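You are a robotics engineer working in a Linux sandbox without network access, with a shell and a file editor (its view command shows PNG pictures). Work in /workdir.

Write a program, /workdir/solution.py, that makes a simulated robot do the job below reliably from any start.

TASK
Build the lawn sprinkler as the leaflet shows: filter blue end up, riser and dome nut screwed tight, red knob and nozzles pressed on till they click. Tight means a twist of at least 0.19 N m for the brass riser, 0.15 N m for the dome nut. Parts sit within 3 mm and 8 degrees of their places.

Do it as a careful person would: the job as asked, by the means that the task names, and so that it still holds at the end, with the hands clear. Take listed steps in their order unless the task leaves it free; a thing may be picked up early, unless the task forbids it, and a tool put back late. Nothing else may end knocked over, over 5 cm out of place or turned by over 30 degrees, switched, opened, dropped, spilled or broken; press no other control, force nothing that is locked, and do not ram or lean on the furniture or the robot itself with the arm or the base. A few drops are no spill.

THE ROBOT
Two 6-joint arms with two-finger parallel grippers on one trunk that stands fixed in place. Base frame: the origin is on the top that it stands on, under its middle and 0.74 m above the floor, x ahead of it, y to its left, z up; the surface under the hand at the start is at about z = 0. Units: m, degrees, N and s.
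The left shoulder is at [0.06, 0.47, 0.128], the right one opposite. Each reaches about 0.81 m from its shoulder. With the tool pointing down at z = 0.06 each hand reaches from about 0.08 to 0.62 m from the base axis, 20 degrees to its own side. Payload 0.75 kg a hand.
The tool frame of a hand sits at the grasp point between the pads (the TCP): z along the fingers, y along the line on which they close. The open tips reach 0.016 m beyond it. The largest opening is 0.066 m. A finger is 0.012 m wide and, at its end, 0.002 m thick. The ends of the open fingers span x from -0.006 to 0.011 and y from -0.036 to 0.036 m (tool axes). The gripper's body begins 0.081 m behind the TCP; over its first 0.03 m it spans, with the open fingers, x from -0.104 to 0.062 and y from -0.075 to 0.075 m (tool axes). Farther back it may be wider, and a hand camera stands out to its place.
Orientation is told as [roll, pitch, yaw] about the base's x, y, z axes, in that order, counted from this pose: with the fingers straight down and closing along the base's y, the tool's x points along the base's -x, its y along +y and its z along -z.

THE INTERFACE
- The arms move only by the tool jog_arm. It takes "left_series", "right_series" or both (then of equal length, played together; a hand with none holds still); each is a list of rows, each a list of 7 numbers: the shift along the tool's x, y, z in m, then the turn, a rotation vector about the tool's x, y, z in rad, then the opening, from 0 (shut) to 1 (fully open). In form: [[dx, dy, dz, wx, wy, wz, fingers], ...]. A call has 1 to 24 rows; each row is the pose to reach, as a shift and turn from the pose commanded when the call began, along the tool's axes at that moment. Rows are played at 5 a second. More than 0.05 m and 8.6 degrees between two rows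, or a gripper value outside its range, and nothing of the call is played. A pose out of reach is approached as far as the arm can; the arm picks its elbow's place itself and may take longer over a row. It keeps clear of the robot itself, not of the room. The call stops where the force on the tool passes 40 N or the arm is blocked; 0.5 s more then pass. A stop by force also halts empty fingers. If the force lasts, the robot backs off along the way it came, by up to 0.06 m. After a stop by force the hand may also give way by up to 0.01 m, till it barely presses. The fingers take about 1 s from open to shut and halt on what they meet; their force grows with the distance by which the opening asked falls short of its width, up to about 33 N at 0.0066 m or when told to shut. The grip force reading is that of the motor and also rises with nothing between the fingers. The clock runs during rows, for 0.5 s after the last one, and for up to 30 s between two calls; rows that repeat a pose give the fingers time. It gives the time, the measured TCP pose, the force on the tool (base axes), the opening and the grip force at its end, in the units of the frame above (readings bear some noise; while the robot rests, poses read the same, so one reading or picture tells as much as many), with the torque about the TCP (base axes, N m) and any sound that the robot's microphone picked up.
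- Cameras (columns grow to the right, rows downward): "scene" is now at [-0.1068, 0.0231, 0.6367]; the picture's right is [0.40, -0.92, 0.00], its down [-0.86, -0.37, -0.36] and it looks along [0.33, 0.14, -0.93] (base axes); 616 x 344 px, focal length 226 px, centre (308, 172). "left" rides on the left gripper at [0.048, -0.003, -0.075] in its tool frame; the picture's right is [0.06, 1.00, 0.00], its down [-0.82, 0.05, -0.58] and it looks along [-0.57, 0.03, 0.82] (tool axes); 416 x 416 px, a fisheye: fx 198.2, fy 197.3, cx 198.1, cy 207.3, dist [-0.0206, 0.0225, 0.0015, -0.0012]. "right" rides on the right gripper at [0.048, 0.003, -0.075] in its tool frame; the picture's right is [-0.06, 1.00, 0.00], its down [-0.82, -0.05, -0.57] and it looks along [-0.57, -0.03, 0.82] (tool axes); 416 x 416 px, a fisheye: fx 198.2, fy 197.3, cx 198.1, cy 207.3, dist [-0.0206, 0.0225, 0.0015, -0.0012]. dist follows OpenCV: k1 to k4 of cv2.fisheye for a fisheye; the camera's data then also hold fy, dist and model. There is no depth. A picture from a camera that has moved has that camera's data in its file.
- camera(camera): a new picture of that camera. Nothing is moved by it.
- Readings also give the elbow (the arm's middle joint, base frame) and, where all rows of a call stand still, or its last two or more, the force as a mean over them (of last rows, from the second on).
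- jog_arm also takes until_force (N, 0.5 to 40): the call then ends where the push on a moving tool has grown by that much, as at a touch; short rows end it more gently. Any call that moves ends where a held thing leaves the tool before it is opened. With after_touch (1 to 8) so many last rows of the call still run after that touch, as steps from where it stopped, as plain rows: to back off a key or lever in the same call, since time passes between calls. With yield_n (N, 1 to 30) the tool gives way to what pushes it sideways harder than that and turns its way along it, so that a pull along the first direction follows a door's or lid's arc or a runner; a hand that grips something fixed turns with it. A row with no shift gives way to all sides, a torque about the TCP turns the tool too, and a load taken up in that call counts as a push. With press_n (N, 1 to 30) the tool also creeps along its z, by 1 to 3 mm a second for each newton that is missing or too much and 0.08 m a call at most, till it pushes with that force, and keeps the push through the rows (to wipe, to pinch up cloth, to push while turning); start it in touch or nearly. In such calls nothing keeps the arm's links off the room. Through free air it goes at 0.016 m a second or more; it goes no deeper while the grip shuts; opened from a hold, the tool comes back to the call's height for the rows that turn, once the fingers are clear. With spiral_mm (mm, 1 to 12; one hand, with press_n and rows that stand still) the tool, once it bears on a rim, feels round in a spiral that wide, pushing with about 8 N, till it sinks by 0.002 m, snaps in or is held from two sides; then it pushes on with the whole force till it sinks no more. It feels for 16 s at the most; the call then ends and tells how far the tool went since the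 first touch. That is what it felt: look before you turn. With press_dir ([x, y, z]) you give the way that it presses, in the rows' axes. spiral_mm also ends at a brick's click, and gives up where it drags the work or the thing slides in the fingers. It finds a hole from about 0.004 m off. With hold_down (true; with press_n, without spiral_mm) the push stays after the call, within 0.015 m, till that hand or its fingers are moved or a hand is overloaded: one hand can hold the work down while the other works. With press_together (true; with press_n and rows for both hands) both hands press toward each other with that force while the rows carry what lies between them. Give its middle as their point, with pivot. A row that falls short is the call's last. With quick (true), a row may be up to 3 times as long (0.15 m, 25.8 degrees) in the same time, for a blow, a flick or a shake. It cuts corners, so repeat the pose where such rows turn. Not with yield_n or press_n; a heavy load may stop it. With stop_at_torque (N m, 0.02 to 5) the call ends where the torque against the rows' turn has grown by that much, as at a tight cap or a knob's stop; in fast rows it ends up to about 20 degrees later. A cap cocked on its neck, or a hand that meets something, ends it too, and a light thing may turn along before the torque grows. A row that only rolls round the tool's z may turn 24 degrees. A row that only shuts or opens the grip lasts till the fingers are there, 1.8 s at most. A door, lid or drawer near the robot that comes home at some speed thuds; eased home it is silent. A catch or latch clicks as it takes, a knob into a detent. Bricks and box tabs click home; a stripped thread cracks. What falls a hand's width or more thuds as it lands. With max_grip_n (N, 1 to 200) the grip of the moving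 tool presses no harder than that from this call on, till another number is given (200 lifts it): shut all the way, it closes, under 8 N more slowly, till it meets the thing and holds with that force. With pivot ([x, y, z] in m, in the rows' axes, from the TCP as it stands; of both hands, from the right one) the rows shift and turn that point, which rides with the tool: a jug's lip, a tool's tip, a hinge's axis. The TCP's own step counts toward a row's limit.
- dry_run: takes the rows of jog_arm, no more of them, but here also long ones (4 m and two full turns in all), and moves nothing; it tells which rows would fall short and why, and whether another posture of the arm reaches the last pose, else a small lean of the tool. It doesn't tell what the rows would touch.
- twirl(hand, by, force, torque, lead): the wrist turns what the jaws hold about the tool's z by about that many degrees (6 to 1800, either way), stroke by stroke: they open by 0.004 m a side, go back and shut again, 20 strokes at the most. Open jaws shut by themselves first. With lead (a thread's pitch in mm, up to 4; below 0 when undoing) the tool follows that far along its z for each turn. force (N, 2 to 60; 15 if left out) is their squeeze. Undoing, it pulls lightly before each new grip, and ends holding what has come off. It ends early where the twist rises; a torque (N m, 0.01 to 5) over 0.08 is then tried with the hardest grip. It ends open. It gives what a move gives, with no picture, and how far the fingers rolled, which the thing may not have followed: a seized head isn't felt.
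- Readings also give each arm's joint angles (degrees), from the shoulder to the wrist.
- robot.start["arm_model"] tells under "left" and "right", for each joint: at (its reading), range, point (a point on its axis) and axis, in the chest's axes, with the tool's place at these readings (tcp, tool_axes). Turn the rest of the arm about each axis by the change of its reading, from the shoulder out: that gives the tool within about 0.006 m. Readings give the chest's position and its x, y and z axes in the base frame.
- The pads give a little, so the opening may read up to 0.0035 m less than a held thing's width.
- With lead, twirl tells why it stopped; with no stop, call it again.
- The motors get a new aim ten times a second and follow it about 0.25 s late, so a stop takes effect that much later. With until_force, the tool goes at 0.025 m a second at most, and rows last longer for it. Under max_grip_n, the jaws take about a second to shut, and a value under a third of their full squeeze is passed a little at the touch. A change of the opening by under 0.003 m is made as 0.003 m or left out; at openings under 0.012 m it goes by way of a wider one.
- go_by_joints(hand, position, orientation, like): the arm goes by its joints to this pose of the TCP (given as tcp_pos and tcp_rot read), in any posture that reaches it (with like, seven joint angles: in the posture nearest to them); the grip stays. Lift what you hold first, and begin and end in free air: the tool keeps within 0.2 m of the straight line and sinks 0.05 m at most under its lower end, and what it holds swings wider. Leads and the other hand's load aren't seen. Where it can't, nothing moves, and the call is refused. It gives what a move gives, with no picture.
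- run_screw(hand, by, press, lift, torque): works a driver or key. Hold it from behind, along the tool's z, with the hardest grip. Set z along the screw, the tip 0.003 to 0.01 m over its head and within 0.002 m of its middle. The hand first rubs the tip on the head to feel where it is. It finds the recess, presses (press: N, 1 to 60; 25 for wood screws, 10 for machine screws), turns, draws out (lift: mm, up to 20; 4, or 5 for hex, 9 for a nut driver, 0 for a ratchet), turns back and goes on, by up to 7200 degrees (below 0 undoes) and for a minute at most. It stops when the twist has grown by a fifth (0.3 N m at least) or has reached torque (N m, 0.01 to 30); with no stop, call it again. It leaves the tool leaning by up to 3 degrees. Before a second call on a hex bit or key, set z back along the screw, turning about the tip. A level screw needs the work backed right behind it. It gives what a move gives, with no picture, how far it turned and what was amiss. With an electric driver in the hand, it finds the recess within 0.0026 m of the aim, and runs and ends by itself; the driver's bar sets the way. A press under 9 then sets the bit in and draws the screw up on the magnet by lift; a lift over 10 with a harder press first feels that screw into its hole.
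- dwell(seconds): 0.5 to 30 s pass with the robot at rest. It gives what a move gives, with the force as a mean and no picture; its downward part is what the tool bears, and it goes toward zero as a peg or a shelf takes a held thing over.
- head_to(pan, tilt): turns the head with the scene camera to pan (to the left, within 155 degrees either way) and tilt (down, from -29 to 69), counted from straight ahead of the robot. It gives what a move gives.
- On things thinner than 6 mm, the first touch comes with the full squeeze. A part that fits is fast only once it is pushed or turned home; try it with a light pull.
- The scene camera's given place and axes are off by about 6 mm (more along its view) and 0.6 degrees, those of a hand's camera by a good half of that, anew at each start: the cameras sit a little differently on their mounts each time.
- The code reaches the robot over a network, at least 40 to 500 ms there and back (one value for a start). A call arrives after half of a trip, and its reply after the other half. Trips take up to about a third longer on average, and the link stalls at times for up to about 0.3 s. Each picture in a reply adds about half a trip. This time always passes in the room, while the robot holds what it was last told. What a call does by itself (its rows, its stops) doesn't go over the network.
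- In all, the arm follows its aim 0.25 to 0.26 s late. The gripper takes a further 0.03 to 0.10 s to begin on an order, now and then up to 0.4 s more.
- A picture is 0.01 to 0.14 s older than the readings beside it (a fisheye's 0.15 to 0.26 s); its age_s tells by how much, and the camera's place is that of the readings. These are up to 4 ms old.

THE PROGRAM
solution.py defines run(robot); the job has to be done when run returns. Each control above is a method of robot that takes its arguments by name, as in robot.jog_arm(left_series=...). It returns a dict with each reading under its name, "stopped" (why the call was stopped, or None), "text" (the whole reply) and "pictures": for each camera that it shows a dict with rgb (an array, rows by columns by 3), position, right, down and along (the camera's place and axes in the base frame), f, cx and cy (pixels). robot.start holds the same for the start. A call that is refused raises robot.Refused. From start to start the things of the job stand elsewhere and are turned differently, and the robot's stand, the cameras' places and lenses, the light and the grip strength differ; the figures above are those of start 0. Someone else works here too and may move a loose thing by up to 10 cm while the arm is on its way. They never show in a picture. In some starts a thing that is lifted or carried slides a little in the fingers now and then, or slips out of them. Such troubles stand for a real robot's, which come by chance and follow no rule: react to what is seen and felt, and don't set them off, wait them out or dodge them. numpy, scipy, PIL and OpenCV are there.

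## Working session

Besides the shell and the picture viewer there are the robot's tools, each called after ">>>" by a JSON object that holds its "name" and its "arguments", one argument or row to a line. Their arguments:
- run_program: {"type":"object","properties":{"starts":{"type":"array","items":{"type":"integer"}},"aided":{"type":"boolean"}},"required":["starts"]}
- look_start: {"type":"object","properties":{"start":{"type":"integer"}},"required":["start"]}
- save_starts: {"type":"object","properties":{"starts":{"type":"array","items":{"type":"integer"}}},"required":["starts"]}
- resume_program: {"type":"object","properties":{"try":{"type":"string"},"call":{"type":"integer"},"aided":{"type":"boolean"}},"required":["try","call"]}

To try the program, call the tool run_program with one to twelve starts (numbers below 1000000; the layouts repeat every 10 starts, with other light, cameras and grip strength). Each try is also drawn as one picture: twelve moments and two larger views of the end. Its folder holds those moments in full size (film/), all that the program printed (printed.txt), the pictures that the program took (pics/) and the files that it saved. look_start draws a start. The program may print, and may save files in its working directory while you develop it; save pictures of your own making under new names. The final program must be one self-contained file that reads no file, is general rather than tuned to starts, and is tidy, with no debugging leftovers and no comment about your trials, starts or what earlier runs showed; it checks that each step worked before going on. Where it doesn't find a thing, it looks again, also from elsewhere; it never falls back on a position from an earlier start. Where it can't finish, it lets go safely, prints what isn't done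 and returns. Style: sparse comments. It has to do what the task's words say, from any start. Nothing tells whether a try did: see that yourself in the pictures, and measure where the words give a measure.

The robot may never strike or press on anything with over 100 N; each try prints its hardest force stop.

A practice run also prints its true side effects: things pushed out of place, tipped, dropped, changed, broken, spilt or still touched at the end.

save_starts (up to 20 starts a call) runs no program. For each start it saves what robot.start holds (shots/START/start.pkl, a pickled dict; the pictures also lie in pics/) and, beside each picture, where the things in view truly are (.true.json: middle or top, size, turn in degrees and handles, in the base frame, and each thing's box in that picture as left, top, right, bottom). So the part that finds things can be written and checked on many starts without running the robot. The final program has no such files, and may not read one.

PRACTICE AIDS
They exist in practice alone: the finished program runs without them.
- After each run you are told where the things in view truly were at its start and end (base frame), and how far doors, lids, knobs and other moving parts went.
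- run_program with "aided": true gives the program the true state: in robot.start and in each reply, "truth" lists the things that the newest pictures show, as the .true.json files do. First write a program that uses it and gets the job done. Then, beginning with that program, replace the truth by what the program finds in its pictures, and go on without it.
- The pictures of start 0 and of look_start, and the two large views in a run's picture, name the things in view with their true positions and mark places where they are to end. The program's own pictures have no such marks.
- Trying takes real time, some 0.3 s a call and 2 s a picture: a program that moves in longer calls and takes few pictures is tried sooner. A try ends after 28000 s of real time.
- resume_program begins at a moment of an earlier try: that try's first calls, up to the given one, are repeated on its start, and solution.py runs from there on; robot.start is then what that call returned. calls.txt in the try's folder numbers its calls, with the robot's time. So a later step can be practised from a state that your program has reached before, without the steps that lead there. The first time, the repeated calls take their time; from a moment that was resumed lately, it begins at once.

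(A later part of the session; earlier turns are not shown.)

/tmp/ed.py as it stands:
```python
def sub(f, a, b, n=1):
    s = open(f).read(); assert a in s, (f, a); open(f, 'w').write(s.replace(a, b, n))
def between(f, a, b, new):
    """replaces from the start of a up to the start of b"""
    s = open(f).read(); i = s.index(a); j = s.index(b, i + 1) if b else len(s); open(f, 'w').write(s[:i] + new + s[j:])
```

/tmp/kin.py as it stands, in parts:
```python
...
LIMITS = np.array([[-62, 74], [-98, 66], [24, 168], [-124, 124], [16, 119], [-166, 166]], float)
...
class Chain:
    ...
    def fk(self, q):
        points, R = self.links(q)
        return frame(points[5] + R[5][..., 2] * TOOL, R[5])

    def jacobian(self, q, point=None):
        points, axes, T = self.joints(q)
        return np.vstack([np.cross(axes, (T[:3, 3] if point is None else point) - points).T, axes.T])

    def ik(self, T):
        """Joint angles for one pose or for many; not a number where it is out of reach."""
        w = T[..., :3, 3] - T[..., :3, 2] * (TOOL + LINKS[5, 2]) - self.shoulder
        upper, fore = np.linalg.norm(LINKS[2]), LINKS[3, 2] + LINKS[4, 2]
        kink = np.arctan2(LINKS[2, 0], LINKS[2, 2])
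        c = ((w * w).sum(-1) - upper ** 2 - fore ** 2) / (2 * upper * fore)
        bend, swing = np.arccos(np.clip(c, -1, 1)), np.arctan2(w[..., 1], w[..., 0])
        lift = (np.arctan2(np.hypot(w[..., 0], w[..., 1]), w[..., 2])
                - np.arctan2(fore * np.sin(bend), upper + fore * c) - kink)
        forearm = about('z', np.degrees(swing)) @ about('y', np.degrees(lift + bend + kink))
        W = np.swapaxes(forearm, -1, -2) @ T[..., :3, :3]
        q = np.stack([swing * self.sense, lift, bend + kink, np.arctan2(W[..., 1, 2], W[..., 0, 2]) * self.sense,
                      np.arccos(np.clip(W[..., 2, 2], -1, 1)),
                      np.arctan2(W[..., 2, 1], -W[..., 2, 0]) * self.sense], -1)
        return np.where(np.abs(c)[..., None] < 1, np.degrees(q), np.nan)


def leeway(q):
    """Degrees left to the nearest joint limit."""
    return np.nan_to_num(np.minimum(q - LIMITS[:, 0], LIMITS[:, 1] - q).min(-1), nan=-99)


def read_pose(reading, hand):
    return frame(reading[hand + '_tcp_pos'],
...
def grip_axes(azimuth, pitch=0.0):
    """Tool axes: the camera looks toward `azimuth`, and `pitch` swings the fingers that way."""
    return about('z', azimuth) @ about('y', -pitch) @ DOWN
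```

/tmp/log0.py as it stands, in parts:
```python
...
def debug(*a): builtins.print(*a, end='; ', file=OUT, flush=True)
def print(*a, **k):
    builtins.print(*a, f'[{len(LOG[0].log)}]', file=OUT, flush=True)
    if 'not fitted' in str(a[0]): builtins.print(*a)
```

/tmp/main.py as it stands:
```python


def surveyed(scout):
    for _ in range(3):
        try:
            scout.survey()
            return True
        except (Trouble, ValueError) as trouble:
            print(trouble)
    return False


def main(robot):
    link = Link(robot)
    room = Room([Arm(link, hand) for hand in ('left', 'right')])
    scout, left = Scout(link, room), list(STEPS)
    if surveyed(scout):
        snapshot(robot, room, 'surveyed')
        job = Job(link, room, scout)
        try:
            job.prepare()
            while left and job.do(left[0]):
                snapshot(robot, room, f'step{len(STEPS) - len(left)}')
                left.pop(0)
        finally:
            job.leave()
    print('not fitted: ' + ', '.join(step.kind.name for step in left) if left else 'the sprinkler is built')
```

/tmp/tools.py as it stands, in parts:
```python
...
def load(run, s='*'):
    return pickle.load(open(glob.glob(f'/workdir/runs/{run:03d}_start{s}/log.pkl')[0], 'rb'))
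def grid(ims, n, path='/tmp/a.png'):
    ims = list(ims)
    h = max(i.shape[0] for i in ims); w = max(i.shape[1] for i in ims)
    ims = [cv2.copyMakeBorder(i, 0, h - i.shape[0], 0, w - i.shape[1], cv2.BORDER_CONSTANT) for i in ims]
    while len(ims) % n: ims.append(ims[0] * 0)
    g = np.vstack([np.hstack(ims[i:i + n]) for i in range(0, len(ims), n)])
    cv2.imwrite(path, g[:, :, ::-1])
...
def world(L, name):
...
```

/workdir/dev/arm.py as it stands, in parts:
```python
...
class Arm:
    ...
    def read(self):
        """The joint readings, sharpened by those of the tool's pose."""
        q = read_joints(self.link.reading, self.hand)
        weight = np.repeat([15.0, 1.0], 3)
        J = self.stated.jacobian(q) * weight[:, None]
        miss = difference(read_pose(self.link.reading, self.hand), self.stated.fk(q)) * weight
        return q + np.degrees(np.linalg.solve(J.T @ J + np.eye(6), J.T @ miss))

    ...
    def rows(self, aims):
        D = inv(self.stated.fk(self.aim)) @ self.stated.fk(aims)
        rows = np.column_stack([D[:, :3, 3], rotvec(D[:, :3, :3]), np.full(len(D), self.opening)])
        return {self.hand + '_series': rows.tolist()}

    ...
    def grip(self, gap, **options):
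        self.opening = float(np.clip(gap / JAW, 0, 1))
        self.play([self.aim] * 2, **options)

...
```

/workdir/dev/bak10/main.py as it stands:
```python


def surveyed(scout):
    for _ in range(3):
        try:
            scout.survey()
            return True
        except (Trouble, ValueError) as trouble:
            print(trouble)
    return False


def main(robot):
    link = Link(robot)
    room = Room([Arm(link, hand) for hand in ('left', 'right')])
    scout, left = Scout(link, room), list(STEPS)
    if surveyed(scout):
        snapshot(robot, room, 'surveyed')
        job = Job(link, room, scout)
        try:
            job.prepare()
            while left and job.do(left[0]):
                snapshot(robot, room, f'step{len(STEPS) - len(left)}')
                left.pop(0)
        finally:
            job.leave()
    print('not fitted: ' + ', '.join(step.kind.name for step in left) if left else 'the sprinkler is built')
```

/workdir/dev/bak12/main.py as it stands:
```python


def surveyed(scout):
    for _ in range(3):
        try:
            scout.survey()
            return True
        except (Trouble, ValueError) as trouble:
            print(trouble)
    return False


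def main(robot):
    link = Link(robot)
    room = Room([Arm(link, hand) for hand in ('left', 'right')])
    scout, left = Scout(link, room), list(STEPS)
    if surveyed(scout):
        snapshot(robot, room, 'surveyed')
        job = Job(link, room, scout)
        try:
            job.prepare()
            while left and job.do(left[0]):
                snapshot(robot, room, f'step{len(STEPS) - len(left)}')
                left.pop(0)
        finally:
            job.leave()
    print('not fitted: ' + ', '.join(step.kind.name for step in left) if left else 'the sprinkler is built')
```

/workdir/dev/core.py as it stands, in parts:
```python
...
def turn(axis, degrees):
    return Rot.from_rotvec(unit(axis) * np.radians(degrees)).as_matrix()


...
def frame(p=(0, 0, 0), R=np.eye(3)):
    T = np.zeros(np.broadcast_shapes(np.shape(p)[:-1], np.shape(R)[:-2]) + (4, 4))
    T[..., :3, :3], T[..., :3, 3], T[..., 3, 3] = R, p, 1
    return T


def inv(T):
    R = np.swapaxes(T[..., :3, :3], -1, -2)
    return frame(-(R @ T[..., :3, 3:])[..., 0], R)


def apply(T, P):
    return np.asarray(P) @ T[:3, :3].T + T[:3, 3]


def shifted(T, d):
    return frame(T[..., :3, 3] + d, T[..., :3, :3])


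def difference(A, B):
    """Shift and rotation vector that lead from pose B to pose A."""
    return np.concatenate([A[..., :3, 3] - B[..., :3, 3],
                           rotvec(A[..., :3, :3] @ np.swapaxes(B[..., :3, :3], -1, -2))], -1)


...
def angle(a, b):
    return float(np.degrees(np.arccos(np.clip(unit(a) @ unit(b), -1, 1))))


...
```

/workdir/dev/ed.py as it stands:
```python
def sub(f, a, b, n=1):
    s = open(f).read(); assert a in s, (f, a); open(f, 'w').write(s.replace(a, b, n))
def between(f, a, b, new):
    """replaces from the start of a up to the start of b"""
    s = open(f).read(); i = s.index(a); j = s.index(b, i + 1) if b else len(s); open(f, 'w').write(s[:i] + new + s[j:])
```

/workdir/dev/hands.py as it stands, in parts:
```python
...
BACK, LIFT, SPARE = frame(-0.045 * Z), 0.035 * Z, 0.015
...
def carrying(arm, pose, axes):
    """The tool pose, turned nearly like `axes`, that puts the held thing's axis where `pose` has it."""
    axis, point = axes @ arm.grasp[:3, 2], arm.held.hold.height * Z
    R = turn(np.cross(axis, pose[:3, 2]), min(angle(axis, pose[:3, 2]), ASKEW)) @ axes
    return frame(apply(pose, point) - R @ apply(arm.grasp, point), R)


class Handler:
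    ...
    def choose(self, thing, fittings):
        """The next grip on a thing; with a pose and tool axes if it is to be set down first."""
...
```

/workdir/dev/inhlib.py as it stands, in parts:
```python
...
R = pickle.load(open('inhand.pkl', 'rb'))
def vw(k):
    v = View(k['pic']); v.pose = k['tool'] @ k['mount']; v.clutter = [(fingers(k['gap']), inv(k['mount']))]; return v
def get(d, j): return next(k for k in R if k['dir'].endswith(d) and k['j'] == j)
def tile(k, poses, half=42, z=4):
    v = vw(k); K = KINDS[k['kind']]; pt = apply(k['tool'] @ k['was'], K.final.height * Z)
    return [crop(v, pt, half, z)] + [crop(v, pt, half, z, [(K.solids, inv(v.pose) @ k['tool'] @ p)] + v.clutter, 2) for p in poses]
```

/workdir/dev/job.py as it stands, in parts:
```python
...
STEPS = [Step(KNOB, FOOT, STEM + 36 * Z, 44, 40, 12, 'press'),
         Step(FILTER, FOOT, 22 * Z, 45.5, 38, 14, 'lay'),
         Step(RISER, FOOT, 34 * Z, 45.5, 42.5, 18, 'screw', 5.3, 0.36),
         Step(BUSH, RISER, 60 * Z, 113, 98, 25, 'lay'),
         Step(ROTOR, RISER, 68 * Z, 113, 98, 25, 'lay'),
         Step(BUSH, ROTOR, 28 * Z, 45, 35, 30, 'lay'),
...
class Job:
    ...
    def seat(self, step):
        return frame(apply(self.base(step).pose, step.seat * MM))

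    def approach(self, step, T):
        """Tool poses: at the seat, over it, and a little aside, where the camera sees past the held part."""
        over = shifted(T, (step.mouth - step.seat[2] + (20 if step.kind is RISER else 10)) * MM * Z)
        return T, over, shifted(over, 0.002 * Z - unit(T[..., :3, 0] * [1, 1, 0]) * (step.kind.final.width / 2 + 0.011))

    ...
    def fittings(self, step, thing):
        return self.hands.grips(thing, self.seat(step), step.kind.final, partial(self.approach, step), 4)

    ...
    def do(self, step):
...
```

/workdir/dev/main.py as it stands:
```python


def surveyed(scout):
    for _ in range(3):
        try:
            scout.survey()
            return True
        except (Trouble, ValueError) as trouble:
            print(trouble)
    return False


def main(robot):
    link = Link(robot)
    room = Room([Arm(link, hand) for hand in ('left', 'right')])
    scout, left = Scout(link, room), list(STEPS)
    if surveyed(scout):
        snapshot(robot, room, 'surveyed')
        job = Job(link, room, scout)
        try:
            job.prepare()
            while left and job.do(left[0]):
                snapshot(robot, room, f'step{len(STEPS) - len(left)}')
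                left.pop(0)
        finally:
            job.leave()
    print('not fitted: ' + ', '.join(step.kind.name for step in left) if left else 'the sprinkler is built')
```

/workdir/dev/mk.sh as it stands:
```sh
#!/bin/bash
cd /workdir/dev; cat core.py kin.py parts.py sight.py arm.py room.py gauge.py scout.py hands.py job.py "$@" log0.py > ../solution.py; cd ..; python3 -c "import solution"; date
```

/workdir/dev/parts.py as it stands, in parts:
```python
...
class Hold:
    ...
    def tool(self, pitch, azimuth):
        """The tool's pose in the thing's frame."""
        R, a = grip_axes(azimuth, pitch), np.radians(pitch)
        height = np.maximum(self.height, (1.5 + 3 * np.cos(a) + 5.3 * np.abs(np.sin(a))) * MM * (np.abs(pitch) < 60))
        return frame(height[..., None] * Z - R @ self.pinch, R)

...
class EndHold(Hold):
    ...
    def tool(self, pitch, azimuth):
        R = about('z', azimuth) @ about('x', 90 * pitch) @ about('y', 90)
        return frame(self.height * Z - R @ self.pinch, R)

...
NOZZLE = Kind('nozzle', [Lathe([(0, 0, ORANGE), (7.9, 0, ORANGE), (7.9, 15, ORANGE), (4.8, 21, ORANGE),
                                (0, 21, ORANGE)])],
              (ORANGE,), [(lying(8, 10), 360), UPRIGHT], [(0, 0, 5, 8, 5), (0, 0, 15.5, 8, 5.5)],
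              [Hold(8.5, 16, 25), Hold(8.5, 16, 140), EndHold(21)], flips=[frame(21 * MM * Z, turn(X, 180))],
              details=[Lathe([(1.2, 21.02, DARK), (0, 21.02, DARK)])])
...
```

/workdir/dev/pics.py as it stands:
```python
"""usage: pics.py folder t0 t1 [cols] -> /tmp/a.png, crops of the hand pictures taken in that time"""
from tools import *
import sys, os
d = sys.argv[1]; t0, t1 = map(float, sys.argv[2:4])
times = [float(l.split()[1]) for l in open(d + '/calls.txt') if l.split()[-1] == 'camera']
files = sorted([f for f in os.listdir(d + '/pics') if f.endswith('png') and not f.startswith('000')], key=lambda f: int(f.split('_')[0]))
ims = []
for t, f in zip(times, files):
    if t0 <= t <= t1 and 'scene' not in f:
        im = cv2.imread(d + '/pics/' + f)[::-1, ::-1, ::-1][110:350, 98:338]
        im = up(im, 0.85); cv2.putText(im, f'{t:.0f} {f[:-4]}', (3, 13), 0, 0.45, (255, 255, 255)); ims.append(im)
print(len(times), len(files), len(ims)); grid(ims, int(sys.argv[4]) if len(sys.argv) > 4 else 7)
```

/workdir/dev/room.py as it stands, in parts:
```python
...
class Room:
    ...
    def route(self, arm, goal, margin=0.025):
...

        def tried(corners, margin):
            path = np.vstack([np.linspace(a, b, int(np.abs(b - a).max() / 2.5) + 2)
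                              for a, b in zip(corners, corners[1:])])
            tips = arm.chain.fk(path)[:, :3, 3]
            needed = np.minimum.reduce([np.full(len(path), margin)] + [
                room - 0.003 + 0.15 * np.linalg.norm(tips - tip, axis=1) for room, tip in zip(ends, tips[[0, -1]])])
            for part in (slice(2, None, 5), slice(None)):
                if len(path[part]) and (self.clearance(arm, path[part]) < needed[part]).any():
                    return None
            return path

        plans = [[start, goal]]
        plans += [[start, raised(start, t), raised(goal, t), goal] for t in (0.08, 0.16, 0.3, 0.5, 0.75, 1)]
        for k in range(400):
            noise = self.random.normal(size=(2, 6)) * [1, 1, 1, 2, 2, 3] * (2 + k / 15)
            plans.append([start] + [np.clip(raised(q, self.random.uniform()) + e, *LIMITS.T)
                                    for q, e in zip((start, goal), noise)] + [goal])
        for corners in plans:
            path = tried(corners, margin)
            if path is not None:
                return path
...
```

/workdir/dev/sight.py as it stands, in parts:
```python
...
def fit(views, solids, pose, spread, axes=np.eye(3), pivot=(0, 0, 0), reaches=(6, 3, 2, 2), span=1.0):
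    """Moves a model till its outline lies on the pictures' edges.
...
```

```bash
cd /workdir/dev; export PYTHONPATH=$PYTHONPATH:.; python3 - <<'E'
from ed import *
sub('kin.py', '''        return np.where(np.abs(c)[..., None] < 1, np.degrees(q), np.nan)
''', '''        return np.where(np.abs(c)[..., None] < 1, np.degrees(q), np.nan)

    def steer(self, q, point):
        """The posture with the wrist angles of `q` that brings the tool nearest to a point."""
        for _ in range(6):
            step = np.linalg.lstsq(self.jacobian(q)[:3, :3], point - self.fk(q)[:3, 3], rcond=0.05)[0]
            q = np.clip(q + np.r_[np.clip(np.degrees(step), -15, 15), 0, 0, 0], *(LIMITS + [3, -3]).T)
        return q
''')
sub('room.py', '''        def tried(corners, margin):''', '''        def straight(rise):
            """Keeps a load near the line from start to goal, whatever the wrist has to do."""
            tips = np.linspace(*arm.chain.fk([start, goal])[:, :3, 3], 12) + rise * Z
            return [start, *map(arm.chain.steer, np.linspace(start, goal, 12), tips), goal]

        def tried(corners, margin):''')
sub('room.py', '''        plans = [[start, goal]]
''', '''        plans = [straight(rise) for rise in (0, 0.02, 0.04, 0.07, 0.1, 0.14, 0.2) if arm.load] + [[start, goal]]
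''')
E
cat > rt.py <<'E'
from tools import *
import sys, time
src = open('bak12/room.py').read(); ns = dict(globals()); exec(src, ns); old_route = ns['Room'].route
rec = []
def setq(arm, q): arm.__class__ = type('A', (Arm,), dict(q=property(lambda s: s._q), gap=property(lambda s: 0.016))); arm._q = np.array(q, float)
for d in sorted(glob.glob('/workdir/runs/04[45]_start*/log.pkl'))[::2]:
    try: L = pickle.load(open(d, 'rb'))
    except Exception: continue
    for snap, k in (('surveyed', 2), ('step3', 4), ('step4', 5), ('step5', 6), ('step6', 7), ('step7', 8), ('step8', 9)):
        try: room, job = world(L, snap)
        except Exception: continue
        step = STEPS[k]; H = job.hands
        for a in room.arms: setq(a, [-25, -25, 75, 0, 100, 0]); a.opening = 0
        thing = min([t for t in room.things if t.kind is step.kind and not t.fitted], key=H.effort)
        F = job.fittings(step, thing)
        for _ in range(4):
            try: grip, pose, axes = H.choose(thing, F)
            except Exception: break
            arm = grip.arm; tool = grip.hold.tool(grip.pitch, grip.azimuth)
            setq(arm, arm.chain.ik(shifted(thing.pose @ tool, LIFT))); arm.load, arm.held, arm.grasp = thing, grip, inv(tool)
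            if pose is None:
                g = F[arm, grip.pitch]; goal = arm.chain.ik(job.approach(step, carrying(arm, job.seat(step), grip_axes(g.azimuth, g.pitch)))[2]); m = 0.015
            else: goal = arm.chain.ik(shifted(carrying(arm, pose, axes), LIFT)); m = 0.025
            row = []
            for f in (old_route, Room.route):
                t0 = time.time()
                try: path = f(room, arm, goal, m)
                except Trouble: row += [np.nan] * 5; continue
                P = arm.chain.fk(path)[:, :3, 3]; out = (P[:, :2] @ H.table[:, :2].T + H.table[:, 2]).max(1)
                row += [P[:, 2].max() - max(P[0, 2], P[-1, 2]), out.max() - max(out[0], out[-1], 0), np.linalg.norm(np.diff(P, axis=0), axis=1).sum(), np.abs(np.diff(path, axis=0)).max(1).sum(), time.time() - t0]
            rec.append(row); arm.load = None; setq(arm, [-25, -25, 75, 0, 100, 0])
            if max(row[5], 3 * row[6]) > 0.15: print(d[14:25], snap, np.array(row).round(2))
            if pose is None: break
            thing.pose = pose; thing.base = None
A = np.array(rec); print(len(A), np.isnan(A).sum(0))
for k, n in enumerate(['rise', 'out', 'length', 'joint', 'cpu'] * 2): print(n, np.nanpercentile(A[:, k], [50, 75, 90, 97, 100]).round(2))
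E
python3 rt.py
```

```text
045_start65 step5 [  0.36  -0.04   0.86 129.6    0.21   0.2   -0.04   0.69 122.88   0.13]
104 [0 0 0 0 0 0 0 0 0 0]
rise [0.03 0.05 0.1  0.25 0.51]
out [-0.02 -0.    0.    0.04  0.08]
length [0.26 0.35 0.47 0.71 1.15]
joint [116.36 179.42 229.36 262.63 285.  ]
cpu [0.03 0.03 0.04 0.2  0.8 ]
rise [0.02 0.07 0.07 0.1  0.2 ]
out [-0.02 -0.01 -0.    0.    0.  ]
length [0.22 0.33 0.44 0.51 0.69]
joint [116.97 178.96 219.81 259.57 282.71]
cpu [0.12 0.13 0.14 0.15 0.16]
```

```bash
cd /workdir/dev; export PYTHONPATH=$PYTHONPATH:.; python3 - <<'E'
from ed import *
between('room.py', "            tips = arm.chain.fk(path)[:, :3, 3]\n", "            for part in (slice(2, None, 5)", '''            poses, needed = arm.chain.fk(path), margin
            for room, end in zip(ends, poses[[0, -1]]):
                away = np.linalg.norm(difference(poses, end) * np.repeat([1, 0.05], 3), axis=1)
                needed = np.minimum(needed, room - 0.003 + 0.15 * away)
''')
E
python3 rt.py | tail -11; for s in 122 125; do awk '$4=="camera" && $2>1500 {printf "%d ", $2}' ../runs/054_start$s/calls.txt; echo; done
```

```text
104 [0 0 0 0 0 0 0 0 0 0]
rise [0.03 0.05 0.1  0.25 0.51]
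out [-0.02 -0.    0.    0.04  0.08]
length [0.26 0.35 0.47 0.71 1.15]
joint [116.36 179.42 229.36 262.63 285.  ]
cpu [0.03 0.04 0.05 0.21 0.84]
rise [0.02 0.07 0.07 0.1  0.2 ]
out [-0.02 -0.01 -0.    0.    0.  ]
length [0.22 0.33 0.44 0.51 0.69]
joint [116.97 178.96 219.81 259.57 282.71]
cpu [0.13 0.14 0.15 0.16 0.17]
1510 1512 1527 1551 1553 1566 1619 1629 1631 1645 1904 1914 1916 1932 1947 1949 1959 2013 2015 2027 2053 2054 2070 2092 2094 2107 2169 2171 2184 2213 2215 2235 2259 2261 2274 2336 2388 2428 2480 2508 2576 2579 2583 2607 2612 2616 2618 2631 
1506 1533 1536 1555 1857 1869 1872 1891 1922 1925 1941 2031 2034 2056 2096 2099 2123 2158 2161 2178 2249 2336 2339 2363 2399 2402 2425 2459 2462 2484 2533 2582 2635 2704 2762 2834 2838 2843 2869 2877 2893 2896 2918 2959 2963 2985 3013 3016 3034 
```

```bash
cd /workdir/dev; export PYTHONPATH=$PYTHONPATH:.; python3 pics.py ../runs/054_start122 2270 2640 7; cp /tmp/a.png /tmp/b.png; python3 pics.py ../runs/054_start125 2480 3040 7; python3 -c "
import cv2, numpy as np
cv2.imwrite('/tmp/a.png', np.vstack([cv2.imread('/tmp/b.png'), cv2.imread('/tmp/a.png')]))"
```

```text
202 202 14
149 149 20
```

View /tmp/a.png

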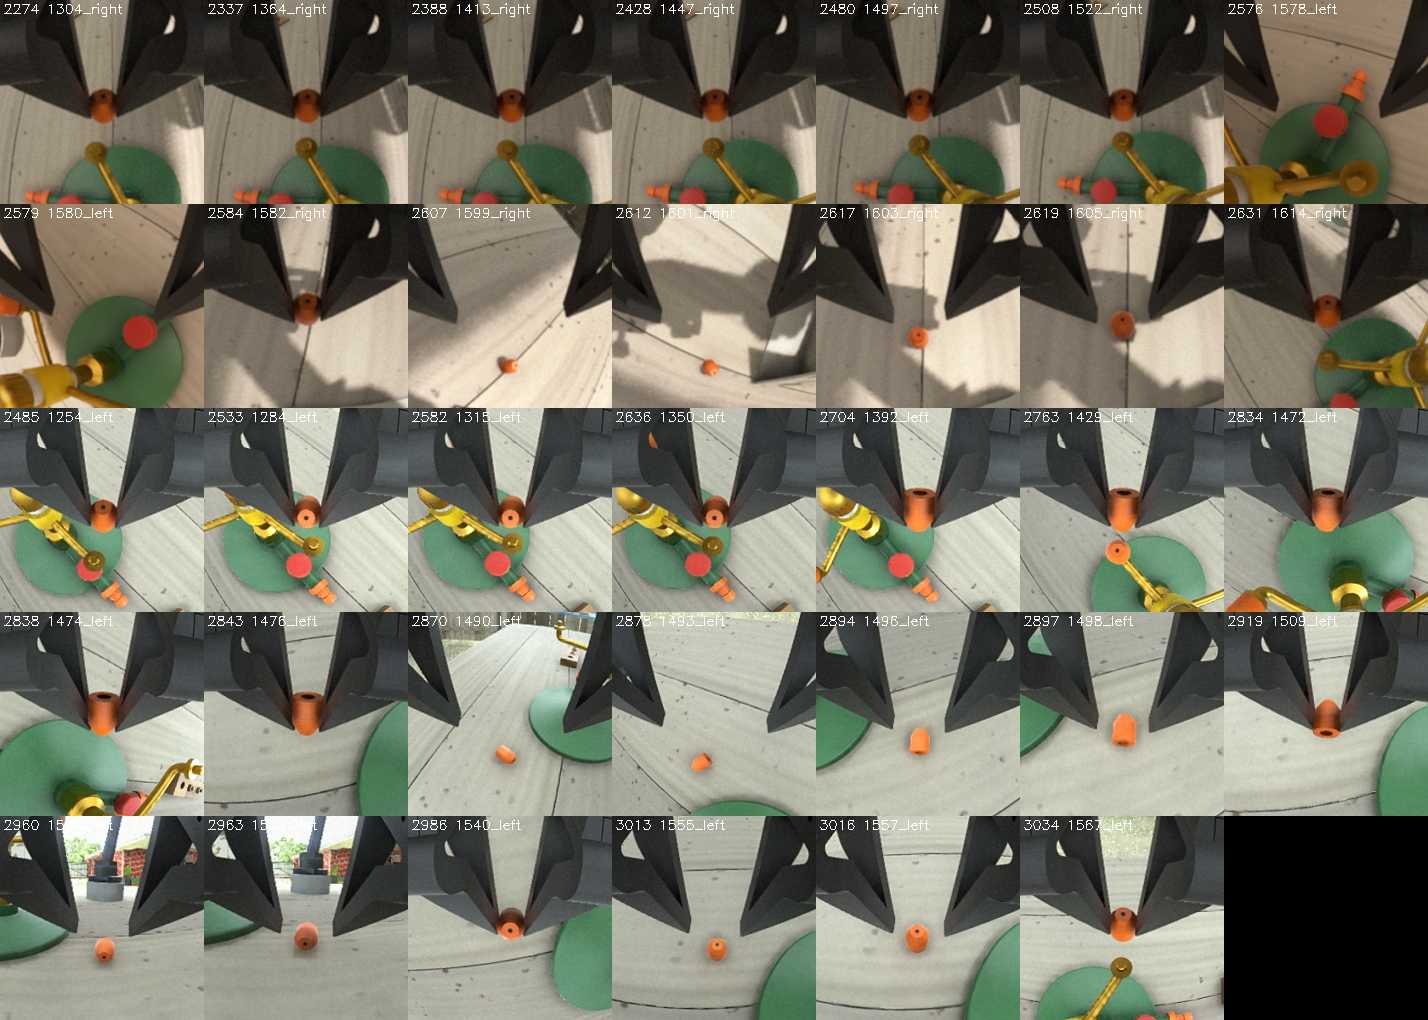

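```bash
cd /workdir/dev; cat inhlib.py inhset.py | cut -c1-260
```

```text
from tools import *
R = pickle.load(open('inhand.pkl', 'rb'))
def vw(k):
    v = View(k['pic']); v.pose = k['tool'] @ k['mount']; v.clutter = [(fingers(k['gap']), inv(k['mount']))]; return v
def get(d, j): return next(k for k in R if k['dir'].endswith(d) and k['j'] == j)
def tile(k, poses, half=42, z=4):
    v = vw(k); K = KINDS[k['kind']]; pt = apply(k['tool'] @ k['was'], K.final.height * Z)
    return [crop(v, pt, half, z)] + [crop(v, pt, half, z, [(K.solids, inv(v.pose) @ k['tool'] @ p)] + v.clutter, 2) for p in poses]
"""saves the in-hand pictures of aided runs as a small corpus"""
from tools import *
R = pickle.load(open('/tmp/inh.pkl', 'rb')); out = []; last = None
for k in R:
    if k['dir'] != last: L = pickle.load(open(k['dir'] + '/log.pkl', 'rb')); arms = arms_of(L); last = k['dir']
    j = k['j']; a = arms[L[j][1]['camera']]
    rd = next(r for n, kw, r in L[j::-1] if n not in ('note', 'camera'))
    out.append(dict(k, pic=L[j][2]['pictures'][a.hand], mount=a.mount, gap=rd[a.hand + '_finger_gap']))
pickle.dump(out, open('inhand.pkl', 'wb'))
```

```bash
cd /workdir/dev; export PYTHONPATH=$PYTHONPATH:.; cat > ih2.py <<'E'
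from inhlib import *
print(list(R[0].keys()))
N = [k for k in R if k['kind'] == 'nozzle']; print(len(N))
K = NOZZLE; pivot = K.final.height * Z; rows = []
for k in N:
    v = vw(k); tool = k['tool']
    m = lambda pose, spread, reaches: fit([v], K.close_up, pose, spread, tool[:3, :3], pivot, reaches)
    pose = tool @ k['was']; c = apply(pose, pivot)
    near = m(pose, (1, 0.4, 0.8, 0.7, 1.5, 3), (4, 3, 2, 2)); wide = m(pose, (4, 0.4, 4, 0.7, 10, 3), (9, 6, 3, 2, 2))
    alt = {a: m(frame(c, turn(tool[:3, 1], a)) @ shifted(pose, -c), (2, 0.4, 2, 0.7, 10, 3), (6, 3, 2, 2)) for a in (-90, -60, -30, 30, 60, 90)}
    a = max(alt, key=lambda a: alt[a].quality)
    rows.append((alt[a].quality - max(near.quality, wide.quality), near.quality, wide.quality, angle(wide.pose[:3, 2], pose[:3, 2]), alt[a].quality, angle(alt[a].pose[:3, 2], pose[:3, 2]), k, wide, alt[a]))
rows.sort(key=lambda r: -r[0]); ims = []
print(np.percentile([r[0] for r in rows], [5, 25, 50, 75, 90, 95]))
for r in rows[:12]:
    print(r[6]['dir'][-11:], r[6]['j'], np.array(r[:6]).round(2), r[6].get('truth'))
    ims += tile(r[6], [inv(r[6]['tool']) @ r[7].pose, inv(r[6]['tool']) @ r[8].pose], 26, 3)
grid(ims, 9)
E
python3 ih2.py | cut -c1-200
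```

```text
['tag', 'kind', 'was', 'wide', 'near', 'quality', 'count', 'tool', 'dir', 'i', 'j', 'truth', 'pic', 'mount', 'gap']
298
[-0.12 -0.03 -0.    0.    0.02  0.05]
044_start58 2381 [0.26 0.44 0.44 3.13 0.7  6.91] {'name': 'spray nozzle', 'centre': [0.364, 0.185, 0.157], 'size': [0.016, 0.016, 0.021], 'yaw': 68.0, 'tilt': 4, 'foot_top_z': [0.146, 0.169]}
044_start58 2303 [0.24 0.47 0.46 0.57 0.71 0.27] {'name': 'spray nozzle', 'centre': [0.361, 0.187, 0.159], 'size': [0.016, 0.016, 0.021], 'yaw': 67.0, 'tilt': 1, 'foot_top_z': [0.149, 0.17]}
044_start58 2580 [0.24 0.4  0.42 1.75 0.65 2.41] {'name': 'spray nozzle', 'centre': [0.254, 0.193, 0.158], 'size': [0.016, 0.016, 0.021], 'yaw': 0.0, 'tilt': 0, 'foot_top_z': [0.148, 0.169]}
044_start61 2033 [0.14 0.74 0.77 1.23 0.91 5.87] {'name': 'spray nozzle', 'centre': [0.416, 0.239, 0.048], 'size': [0.016, 0.016, 0.021], 'yaw': 53.0, 'tilt': 1, 'foot_top_z': [0.038, 0.059]}
044_start58 2212 [0.1  0.69 0.59 6.84 0.79 2.32] {'name': 'spray nozzle', 'centre': [0.277, 0.271, 0.043], 'size': [0.016, 0.016, 0.021], 'yaw': 106.0, 'tilt': 90, 'foot_top_z': [0.035, 0.051]}
044_start58 2710 [ 0.1   0.38  0.39  1.96  0.49 65.83] {'name': 'spray nozzle', 'centre': [0.292, 0.082, 0.159], 'size': [0.016, 0.016, 0.021], 'yaw': 17.0, 'tilt': 0, 'foot_top_z': [0.148, 0.169]}
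042_start34 1444 [0.09 0.63 0.68 1.68 0.77 2.5 ] {'name': 'spray nozzle', 'centre': [0.307, -0.041, 0.05], 'size': [0.016, 0.016, 0.021], 'yaw': -28.0, 'tilt': 1, 'foot_top_z': [0.039, 0.06]}
044_start59 1770 [  0.08   0.81   0.75   3.37   0.89 137.66] {'name': 'spray nozzle', 'centre': [0.413, 0.096, 0.161], 'size': [0.016, 0.016, 0.021], 'yaw': 106.0, 'tilt': 0, 'foot_top_z': [0.15, 0.17
042_start25 1865 [  0.08   0.84   0.85   1.21   0.93 140.07] {'name': 'spray nozzle', 'centre': [0.365, 0.022, 0.158], 'size': [0.016, 0.016, 0.021], 'yaw': 118.0, 'tilt': 0, 'foot_top_z': [0.147, 0.1
044_start59 1724 [0.08 0.7  0.75 2.71 0.83 1.02] {'name': 'spray nozzle', 'centre': [0.448, 0.305, 0.05], 'size': [0.016, 0.016, 0.021], 'yaw': 85.0, 'tilt': 0, 'foot_top_z': [0.039, 0.06]}
042_start34 1844 [0.08 0.81 0.86 2.44 0.93 1.22] {'name': 'spray nozzle', 'centre': [0.45, 0.308, 0.05], 'size': [0.016, 0.016, 0.021], 'yaw': 60.0, 'tilt': 0, 'foot_top_z': [0.04, 0.061]}
043_start53 1579 [0.07 0.77 0.78 1.78 0.85 0.28] {'name': 'spray nozzle', 'centre': [0.278, 0.274, 0.05], 'size': [0.016, 0.016, 0.021], 'yaw': -12.0, 'tilt': 1, 'foot_top_z': [0.04, 0.061]}
```

View /tmp/a.png

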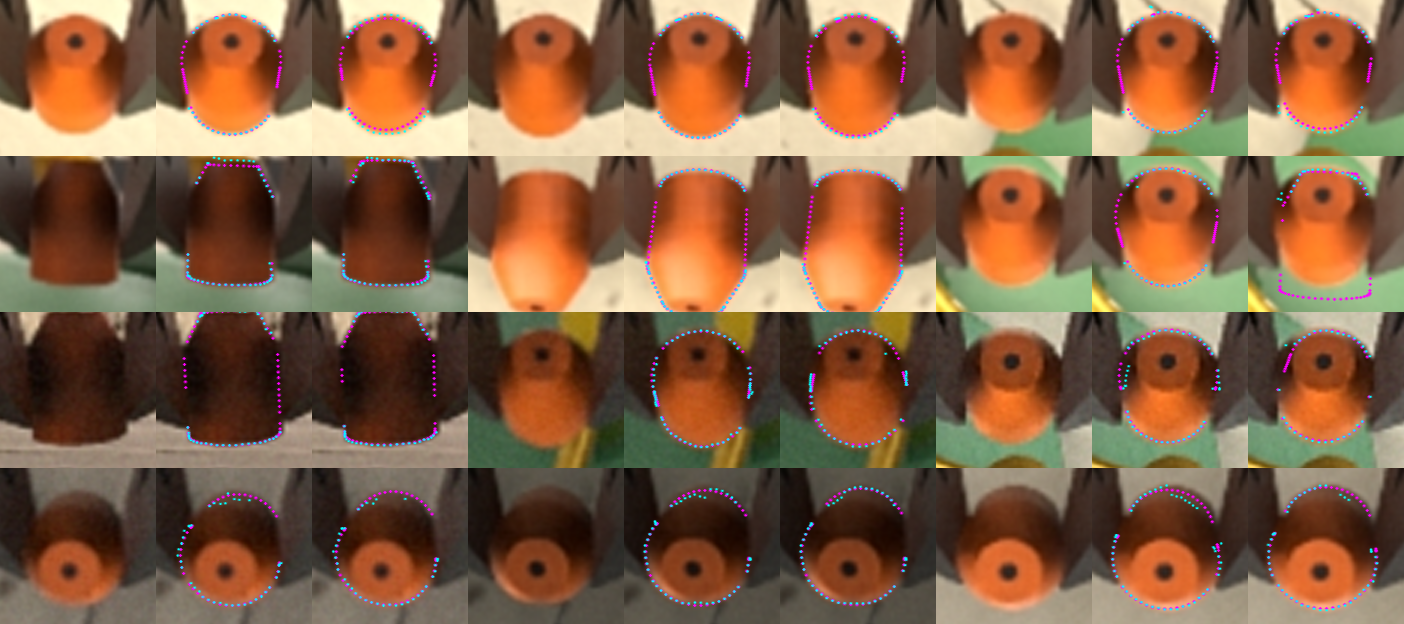

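```bash
cd /workdir/dev; ./mk.sh main.py; cat sum.sh; cd ../runs; cat 04[2-6]_start*/debug.txt | grep -c gate; python3 - <<'E'
import glob, re, collections
C = collections.Counter()
for f in sorted(glob.glob('/workdir/runs/04[2-6]_start*/debug.txt')):
    for l in open(f):
        if 'nozzle' in l and 'gate' in l: C[l.count('gate'), 'in place' in l] += 1
print(sorted(C.items()))
E
```

```text
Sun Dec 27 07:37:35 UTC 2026
#!/bin/bash
# usage: sum.sh run -> troubles and key numbers for each start
for d in /workdir/runs/$(printf %03d $1)_start*; do s=${d##*start}; echo "== $s: $(./dbg.sh $1 $s 5000 | grep -v 'is in place' | grep -oE '(the|no) [a-zA-Z_ :,()0-9-]+ ?\[[0-9]+\]$' | cut -c1-110 | tr '\n' ';' | cut -c1-${2:-900})"; done
349
[((1, False), 2), ((1, True), 104), ((2, True), 4), ((3, False), 1), ((3, True), 1), ((6, True), 1)]
```

>>> {"name": "run_program", "arguments": {
  "starts": [130,131,132,133,134,135,136,137,138,139],
  "aided": true
}}

```text
start 130: the program ran to its end; ended at 1991 s after 996 calls; force stops 0; side effects: none; picture: runs/055_start130/film.png
truly, at the start (base frame, m): sprinkler foot middle [0.157, 0.073, 0.023], turned -90.0 degrees; water filter middle [0.09, -0.241, 0.018], turned -89.0 degrees; nylon bush middle [0.354, -0.164, 0.018], turned 108.0 degrees; nylon bush middle [0.339, -0.117, 0.018], turned 108.0 degrees; sprinkler rotor middle [0.313, 0.336, 0.016], turned -76.0 degrees; brass riser middle [0.03, -0.11, 0.013], turned -17.0 degrees; spray nozzle middle [0.278, 0.195, 0.008], turned -6.0 degrees; spray nozzle middle [0.196, 0.524, 0.008], turned 153.0 degrees; spray nozzle middle [0.201, 0.211, 0.008], turned 16.0 degrees; dome nut middle [0.346, 0.085, 0.012], turned -105.0 degrees;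 flow knob middle [0.216, -0.259, 0.008], turned -132.0 degrees; parts board middle [0.338, -0.115, 0.01], turned 108.0 degrees
truly, at the end (base frame, m): sprinkler foot middle [0.198, 0.072, 0.023], turned -89.0 degrees; nylon bush middle [0.197, 0.094, 0.134], turned 69.0 degrees; sprinkler rotor middle [0.203, 0.11, 0.118], turned -21.0 degrees; brass riser middle [0.198, 0.093, 0.091], turned -119.0 degrees; spray nozzle middle [0.221, 0.157, 0.137], turned 17.0 degrees; spray nozzle middle [0.13, 0.083, 0.137], turned 70.0 degrees; spray nozzle middle [0.24, 0.041, 0.137], turned 10.0 degrees; dome nut middle [0.198, 0.093, 0.151], turned 22.0 degrees; flow knob middle [0.199, 0.031, 0.044], turned -172.0 degrees

start 131: the simulator could not run this start; take another

start 132: the program ran to its end; ended at 2079 s after 1289 calls; force stops 0; side effects: none; picture: runs/055_start132/film.png
truly, at the start (base frame, m): sprinkler foot middle [0.296, 0.021, 0.023], turned 43.0 degrees; sprinkler rotor middle [0.11, 0.235, 0.016], turned -124.0 degrees; brass riser middle [0.376, -0.125, 0.013], turned -168.0 degrees; spray nozzle middle [0.486, 0.055, 0.008], turned -156.0 degrees; spray nozzle middle [0.387, 0.159, 0.008], turned -126.0 degrees; spray nozzle middle [0.138, 0.115, 0.008], turned 35.0 degrees; dome nut middle [0.52, -0.396, 0.012], turned -43.0 degrees; flow knob middle [0.461, -0.276, 0.008], turned 24.0 degrees
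truly, at the end (base frame, m): sprinkler foot middle [0.298, 0.019, 0.023], turned 41.0 degrees; sprinkler rotor middle [0.298, 0.008, 0.118], turned -82.0 degrees; brass riser middle [0.282, 0.005, 0.091], turned 120.0 degrees; spray nozzle middle [0.256, -0.058, 0.137], turned -51.0 degrees; spray nozzle middle [0.24, 0.059, 0.137], turned 46.0 degrees; spray nozzle middle [0.348, 0.015, 0.137], turned -50.0 degrees; dome nut middle [0.282, 0.005, 0.151], turned -59.0 degrees; flow knob middle [0.329, 0.046, 0.044], turned 22.0 degrees

start 133: the program ran to its end; ended at 2004 s after 1012 calls; force stops 0; side effects: none; picture: runs/055_start133/film.png
truly, at the start (base frame, m): sprinkler foot middle [0.492, 0.08, 0.023], turned 46.0 degrees; water filter middle [0.457, -0.297, 0.018], turned -145.0 degrees; nylon bush middle [0.564, -0.182, 0.018], turned 109.0 degrees; nylon bush middle [0.548, -0.135, 0.018], turned 109.0 degrees; sprinkler rotor middle [0.097, 0.114, 0.016], turned 140.0 degrees; brass riser middle [0.374, -0.136, 0.013], turned -65.0 degrees; spray nozzle middle [0.291, 0.295, 0.008], turned -30.0 degrees; spray nozzle middle [0.075, 0.234, 0.008], turned -43.0 degrees; spray nozzle middle [0.313, 0.107, 0.008], turned -23.0 degrees; dome nut middle [0.526, -0.283, 0.012], turned 86.0 degrees; flow knob middle [0.406, -0.237, 0.008], turned 100.0 degrees; leaflet middle [0.257, -0.372, 0.133], turned 130.0 degrees; parts board middle [0.547, -0.133, 0.01], turned 109.0 degrees
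truly, at the end (base frame, m): sprinkler foot middle [0.463, 0.105, 0.023], turned 44.0 degrees; nylon bush middle [0.448, 0.09, 0.134], turned 96.0 degrees; sprinkler rotor middle [0.456, 0.075, 0.118], turned -151.0 degrees; brass riser middle [0.448, 0.091, 0.091], turned 1.0 degrees; spray nozzle middle [0.291, 0.295, 0.008], turned -30.0 degrees; spray nozzle middle [0.075, 0.234, 0.008], turned -43.0 degrees; spray nozzle middle [0.313, 0.107, 0.008], turned -23.0 degrees; dome nut middle [0.448, 0.091, 0.151], turned -72.0 degrees; flow knob middle [0.492, 0.134, 0.044], turned 138.0 degrees; leaflet middle [0.257, -0.372, 0.133], turned 130.0 degrees
not fitted: dome nut, nozzle, nozzle, nozzle

start 134: the program ran to its end; ended at 2460 s after 1283 calls; force stops 0; side effects: none; picture: runs/055_start134/film.png
truly, at the start (base frame, m): sprinkler foot middle [0.418, 0.098, 0.023], turned 34.0 degrees; water filter middle [0.279, 0.137, 0.007], turned -26.0 degrees; nylon bush middle [0.22, -0.199, 0.018], turned 35.0 degrees; nylon bush middle [0.261, -0.17, 0.018], turned 35.0 degrees; sprinkler rotor middle [0.5, 0.338, 0.016], turned 36.0 degrees; brass riser middle [0.278, -0.008, 0.013], turned -57.0 degrees; spray nozzle middle [0.43, -0.111, 0.008], turned 7.0 degrees; spray nozzle middle [0.658, 0.294, 0.008], turned -145.0 degrees; spray nozzle middle [0.662, 0.212, 0.008], turned 27.0 degrees; dome nut middle [0.176, -0.021, 0.012], turned 37.0 degrees; flow knob middle [0.191, 0.107, 0.008], turned -102.0 degrees; parts board middle [0.263, -0.169, 0.01], turned 35.0 degrees
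truly, at the end (base frame, m): sprinkler foot middle [0.413, 0.096, 0.023], turned 31.0 degrees; nylon bush middle [0.396, 0.085, 0.134], turned 64.0 degrees; sprinkler rotor middle [0.413, 0.085, 0.118], turned -89.0 degrees; brass riser middle [0.395, 0.085, 0.091], turned -121.0 degrees; spray nozzle middle [0.363, 0.025, 0.137], turned -4.0 degrees; spray nozzle middle [0.464, 0.087, 0.137], turned 34.0 degrees; spray nozzle middle [0.36, 0.143, 0.137], turned 121.0 degrees; dome nut middle [0.395, 0.085, 0.151], turned 135.0 degrees; flow knob middle [0.448, 0.117, 0.044], turned -44.0 degrees

start 135: the program ran to its end; ended at 2037 s after 1132 calls; force stops 0; side effects: none; picture: runs/055_start135/film.png
truly, at the start (base frame, m): sprinkler foot middle [0.318, 0.022, 0.023], turned -44.0 degrees; water filter middle [0.299, -0.126, 0.018], turned -99.0 degrees; nylon bush middle [0.531, -0.18, 0.018], turned 127.0 degrees; nylon bush middle [0.501, -0.139, 0.018], turned 127.0 degrees; sprinkler rotor middle [0.133, 0.171, 0.016], turned -128.0 degrees; brass riser middle [0.518, -0.263, 0.013], turned -54.0 degrees; spray nozzle middle [0.16, 0.34, 0.008], turned 23.0 degrees; spray nozzle middle [0.075, 0.01, 0.008], turned -69.0 degrees; spray nozzle middle [0.099, 0.345, 0.008], turned 23.0 degrees; dome nut middle [0.598, -0.139, 0.012], turned 161.0 degrees; flow knob middle [0.397, -0.219, 0.008], turned -31.0 degrees; leaflet middle [0.183, -0.297, 0.133], turned 150.0 degrees
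truly, at the end (base frame, m): sprinkler foot middle [0.32, 0.027, 0.023], turned -50.0 degrees; nylon bush middle [0.306, 0.044, 0.134], turned 153.0 degrees; sprinkler rotor middle [0.321, 0.037, 0.118], turned -113.0 degrees; brass riser middle [0.306, 0.043, 0.091], turned -123.0 degrees; spray nozzle middle [0.252, 0.002, 0.137], turned 51.0 degrees; spray nozzle middle [0.297, 0.111, 0.137], turned -32.0 degrees; spray nozzle middle [0.368, 0.017, 0.137], turned 135.0 degrees; dome nut middle [0.306, 0.043, 0.151], turned -172.0 degrees; flow knob middle [0.346, -0.004, 0.044], turned -116.0 degrees

start 136: the program ran to its end; ended at 2210 s after 1174 calls; force stops 0; side effects: none; picture: runs/055_start136/film.png
truly, at the start (base frame, m): sprinkler foot middle [0.191, 0.141, 0.023], turned -138.0 degrees; water filter middle [0.287, 0.236, 0.018], turned 124.0 degrees; nylon bush middle [0.398, 0.469, 0.018], turned -112.0 degrees; nylon bush middle [0.38, 0.423, 0.018], turned -112.0 degrees; sprinkler rotor middle [0.028, -0.174, 0.016], turned 146.0 degrees; brass riser middle [0.141, 0.334, 0.013], turned -4.0 degrees; spray nozzle middle [0.037, 0.165, 0.008], turned -126.0 degrees; spray nozzle middle [-0.019, 0.211, 0.008], turned 99.0 degrees; spray nozzle middle [0.093, -0.022, 0.008], turned -139.0 degrees; dome nut middle [0.191, 0.42, 0.012], turned -55.0 degrees; flow knob middle [0.442, 0.353, 0.008], turned 166.0 degrees; parts board middle [0.379, 0.421, 0.01], turned -112.0 degrees; leaflet middle [0.525, 0.07, 0.133], turned -151.0 degrees
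truly, at the end (base frame, m): sprinkler foot middle [0.189, 0.143, 0.023], turned -138.0 degrees; sprinkler rotor middle [0.188, 0.155, 0.118], turned 95.0 degrees; brass riser middle [0.205, 0.157, 0.091], turned 0.0 degrees; spray nozzle middle [0.234, 0.218, 0.137], turned 8.0 degrees; spray nozzle middle [0.244, 0.101, 0.137], turned 86.0 degrees; spray nozzle middle [0.138, 0.151, 0.137], turned 9.0 degrees; dome nut middle [0.205, 0.157, 0.151], turned 10.0 degrees; flow knob middle [0.159, 0.116, 0.044], turned -75.0 degrees

start 137: the program ran to its end; ended at 1906 s after 1144 calls; force stops 0; side effects: none; picture: runs/055_start137/film.png
truly, at the start (base frame, m): sprinkler foot middle [0.302, -0.095, 0.023], turned 24.0 degrees; water filter middle [0.163, -0.352, 0.018], turned 169.0 degrees; nylon bush middle [0.219, -0.385, 0.018], turned 84.0 degrees; nylon bush middle [0.225, -0.335, 0.018], turned 84.0 degrees; sprinkler rotor middle [0.068, 0.188, 0.016], turned 74.0 degrees; brass riser middle [0.076, -0.098, 0.013], turned 77.0 degrees; spray nozzle middle [0.219, 0.138, 0.008], turned -140.0 degrees; spray nozzle middle [0.127, 0.073, 0.008], turned 66.0 degrees; spray nozzle middle [0.203, 0.298, 0.008], turned 24.0 degrees; dome nut middle [0.252, -0.472, 0.012], turned 35.0 degrees; flow knob middle [0.299, -0.384, 0.008], turned 164.0 degrees; parts board middle [0.225, -0.333, 0.01], turned 84.0 degrees
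truly, at the end (base frame, m): sprinkler foot middle [0.37, -0.152, 0.023], turned 24.0 degrees; nylon bush middle [0.35, -0.16, 0.134], turned 27.0 degrees; nylon bush middle [0.35, -0.16, 0.098], turned -6.0 degrees; sprinkler rotor middle [0.334, -0.165, 0.118], turned 108.0 degrees; brass riser middle [0.35, -0.16, 0.091], turned 123.0 degrees; spray nozzle middle [0.285, -0.181, 0.137], turned 24.0 degrees; spray nozzle middle [0.4, -0.205, 0.137], turned 20.0 degrees; spray nozzle middle [0.363, -0.093, 0.137], turned 21.0 degrees; dome nut middle [0.35, -0.16, 0.151], turned -138.0 degrees; flow knob middle [0.407, -0.135, 0.044], turned 147.0 degrees

start 138: the program ran to its end; ended at 2716 s after 1306 calls; force stops 0; side effects: none; picture: runs/055_start138/film.png
truly, at the start (base frame, m): sprinkler foot middle [0.291, 0.113, 0.023], turned -103.0 degrees; water filter middle [0.038, -0.141, 0.018], turned -26.0 degrees; nylon bush middle [0.108, -0.168, 0.018], turned 92.0 degrees; nylon bush middle [0.107, -0.118, 0.018], turned 92.0 degrees; sprinkler rotor middle [0.009, 0.271, 0.016], turned 147.0 degrees; brass riser middle [0.287, -0.371, 0.013], turned -149.0 degrees; spray nozzle middle [0.215, 0.282, 0.008], turned 121.0 degrees; spray nozzle middle [0.06, 0.124, 0.008], turned -175.0 degrees; spray nozzle middle [0.321, 0.274, 0.008], turned 87.0 degrees; dome nut middle [0.193, -0.333, 0.012], turned 75.0 degrees; flow knob middle [-0.008, -0.297, 0.008], turned 178.0 degrees
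truly, at the end (base frame, m): sprinkler foot middle [0.289, 0.115, 0.023], turned -104.0 degrees; nylon bush middle [0.295, 0.136, 0.134], turned 129.0 degrees; sprinkler rotor middle [0.281, 0.125, 0.118], turned 128.0 degrees; brass riser middle [0.294, 0.135, 0.091], turned -121.0 degrees; spray nozzle middle [0.286, 0.203, 0.137], turned 67.0 degrees; spray nozzle middle [0.241, 0.094, 0.137], turned -36.0 degrees; spray nozzle middle [0.358, 0.11, 0.137], turned -34.0 degrees; dome nut middle [0.294, 0.135, 0.151], turned -131.0 degrees; flow knob middle [0.279, 0.075, 0.044], turned 145.0 degrees

start 139: the program ran to its end; ended at 2132 s after 1253 calls; force stops 0; side effects: none; picture: runs/055_start139/film.png
truly, at the start (base frame, m): sprinkler foot middle [0.392, 0.111, 0.023], turned 42.0 degrees; water filter middle [0.517, -0.015, 0.018], turned -118.0 degrees; nylon bush middle [0.146, -0.129, 0.018], turned 73.0 degrees; nylon bush middle [0.161, -0.081, 0.018], turned 73.0 degrees; sprinkler rotor middle [0.479, 0.415, 0.016], turned -113.0 degrees; brass riser middle [0.149, -0.26, 0.013], turned 157.0 degrees; spray nozzle middle [0.609, 0.204, 0.008], turned 141.0 degrees; spray nozzle middle [0.315, 0.211, 0.008], turned 143.0 degrees; spray nozzle middle [0.663, 0.076, 0.008], turned 43.0 degrees; dome nut middle [0.47, 0.007, 0.012], turned -120.0 degrees; flow knob middle [0.203, 0.071, 0.008], turned 150.0 degrees; parts board middle [0.161, -0.079, 0.01], turned 73.0 degrees; leaflet middle [0.142, 0.254, 0.133], turned 38.0 degrees
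truly, at the end (base frame, m): sprinkler foot middle [0.391, 0.111, 0.023], turned 42.0 degrees; sprinkler rotor middle [0.386, 0.11, 0.118], turned -41.0 degrees; brass riser middle [0.375, 0.097, 0.091], turned -118.0 degrees; spray nozzle middle [0.397, 0.034, 0.137], turned 80.0 degrees; spray nozzle middle [0.42, 0.149, 0.137], turned 71.0 degrees; spray nozzle middle [0.309, 0.111, 0.137], turned -17.0 degrees; dome nut middle [0.375, 0.097, 0.151], turned -2.0 degrees; flow knob middle [0.421, 0.139, 0.044], turned -179.0 degrees
```

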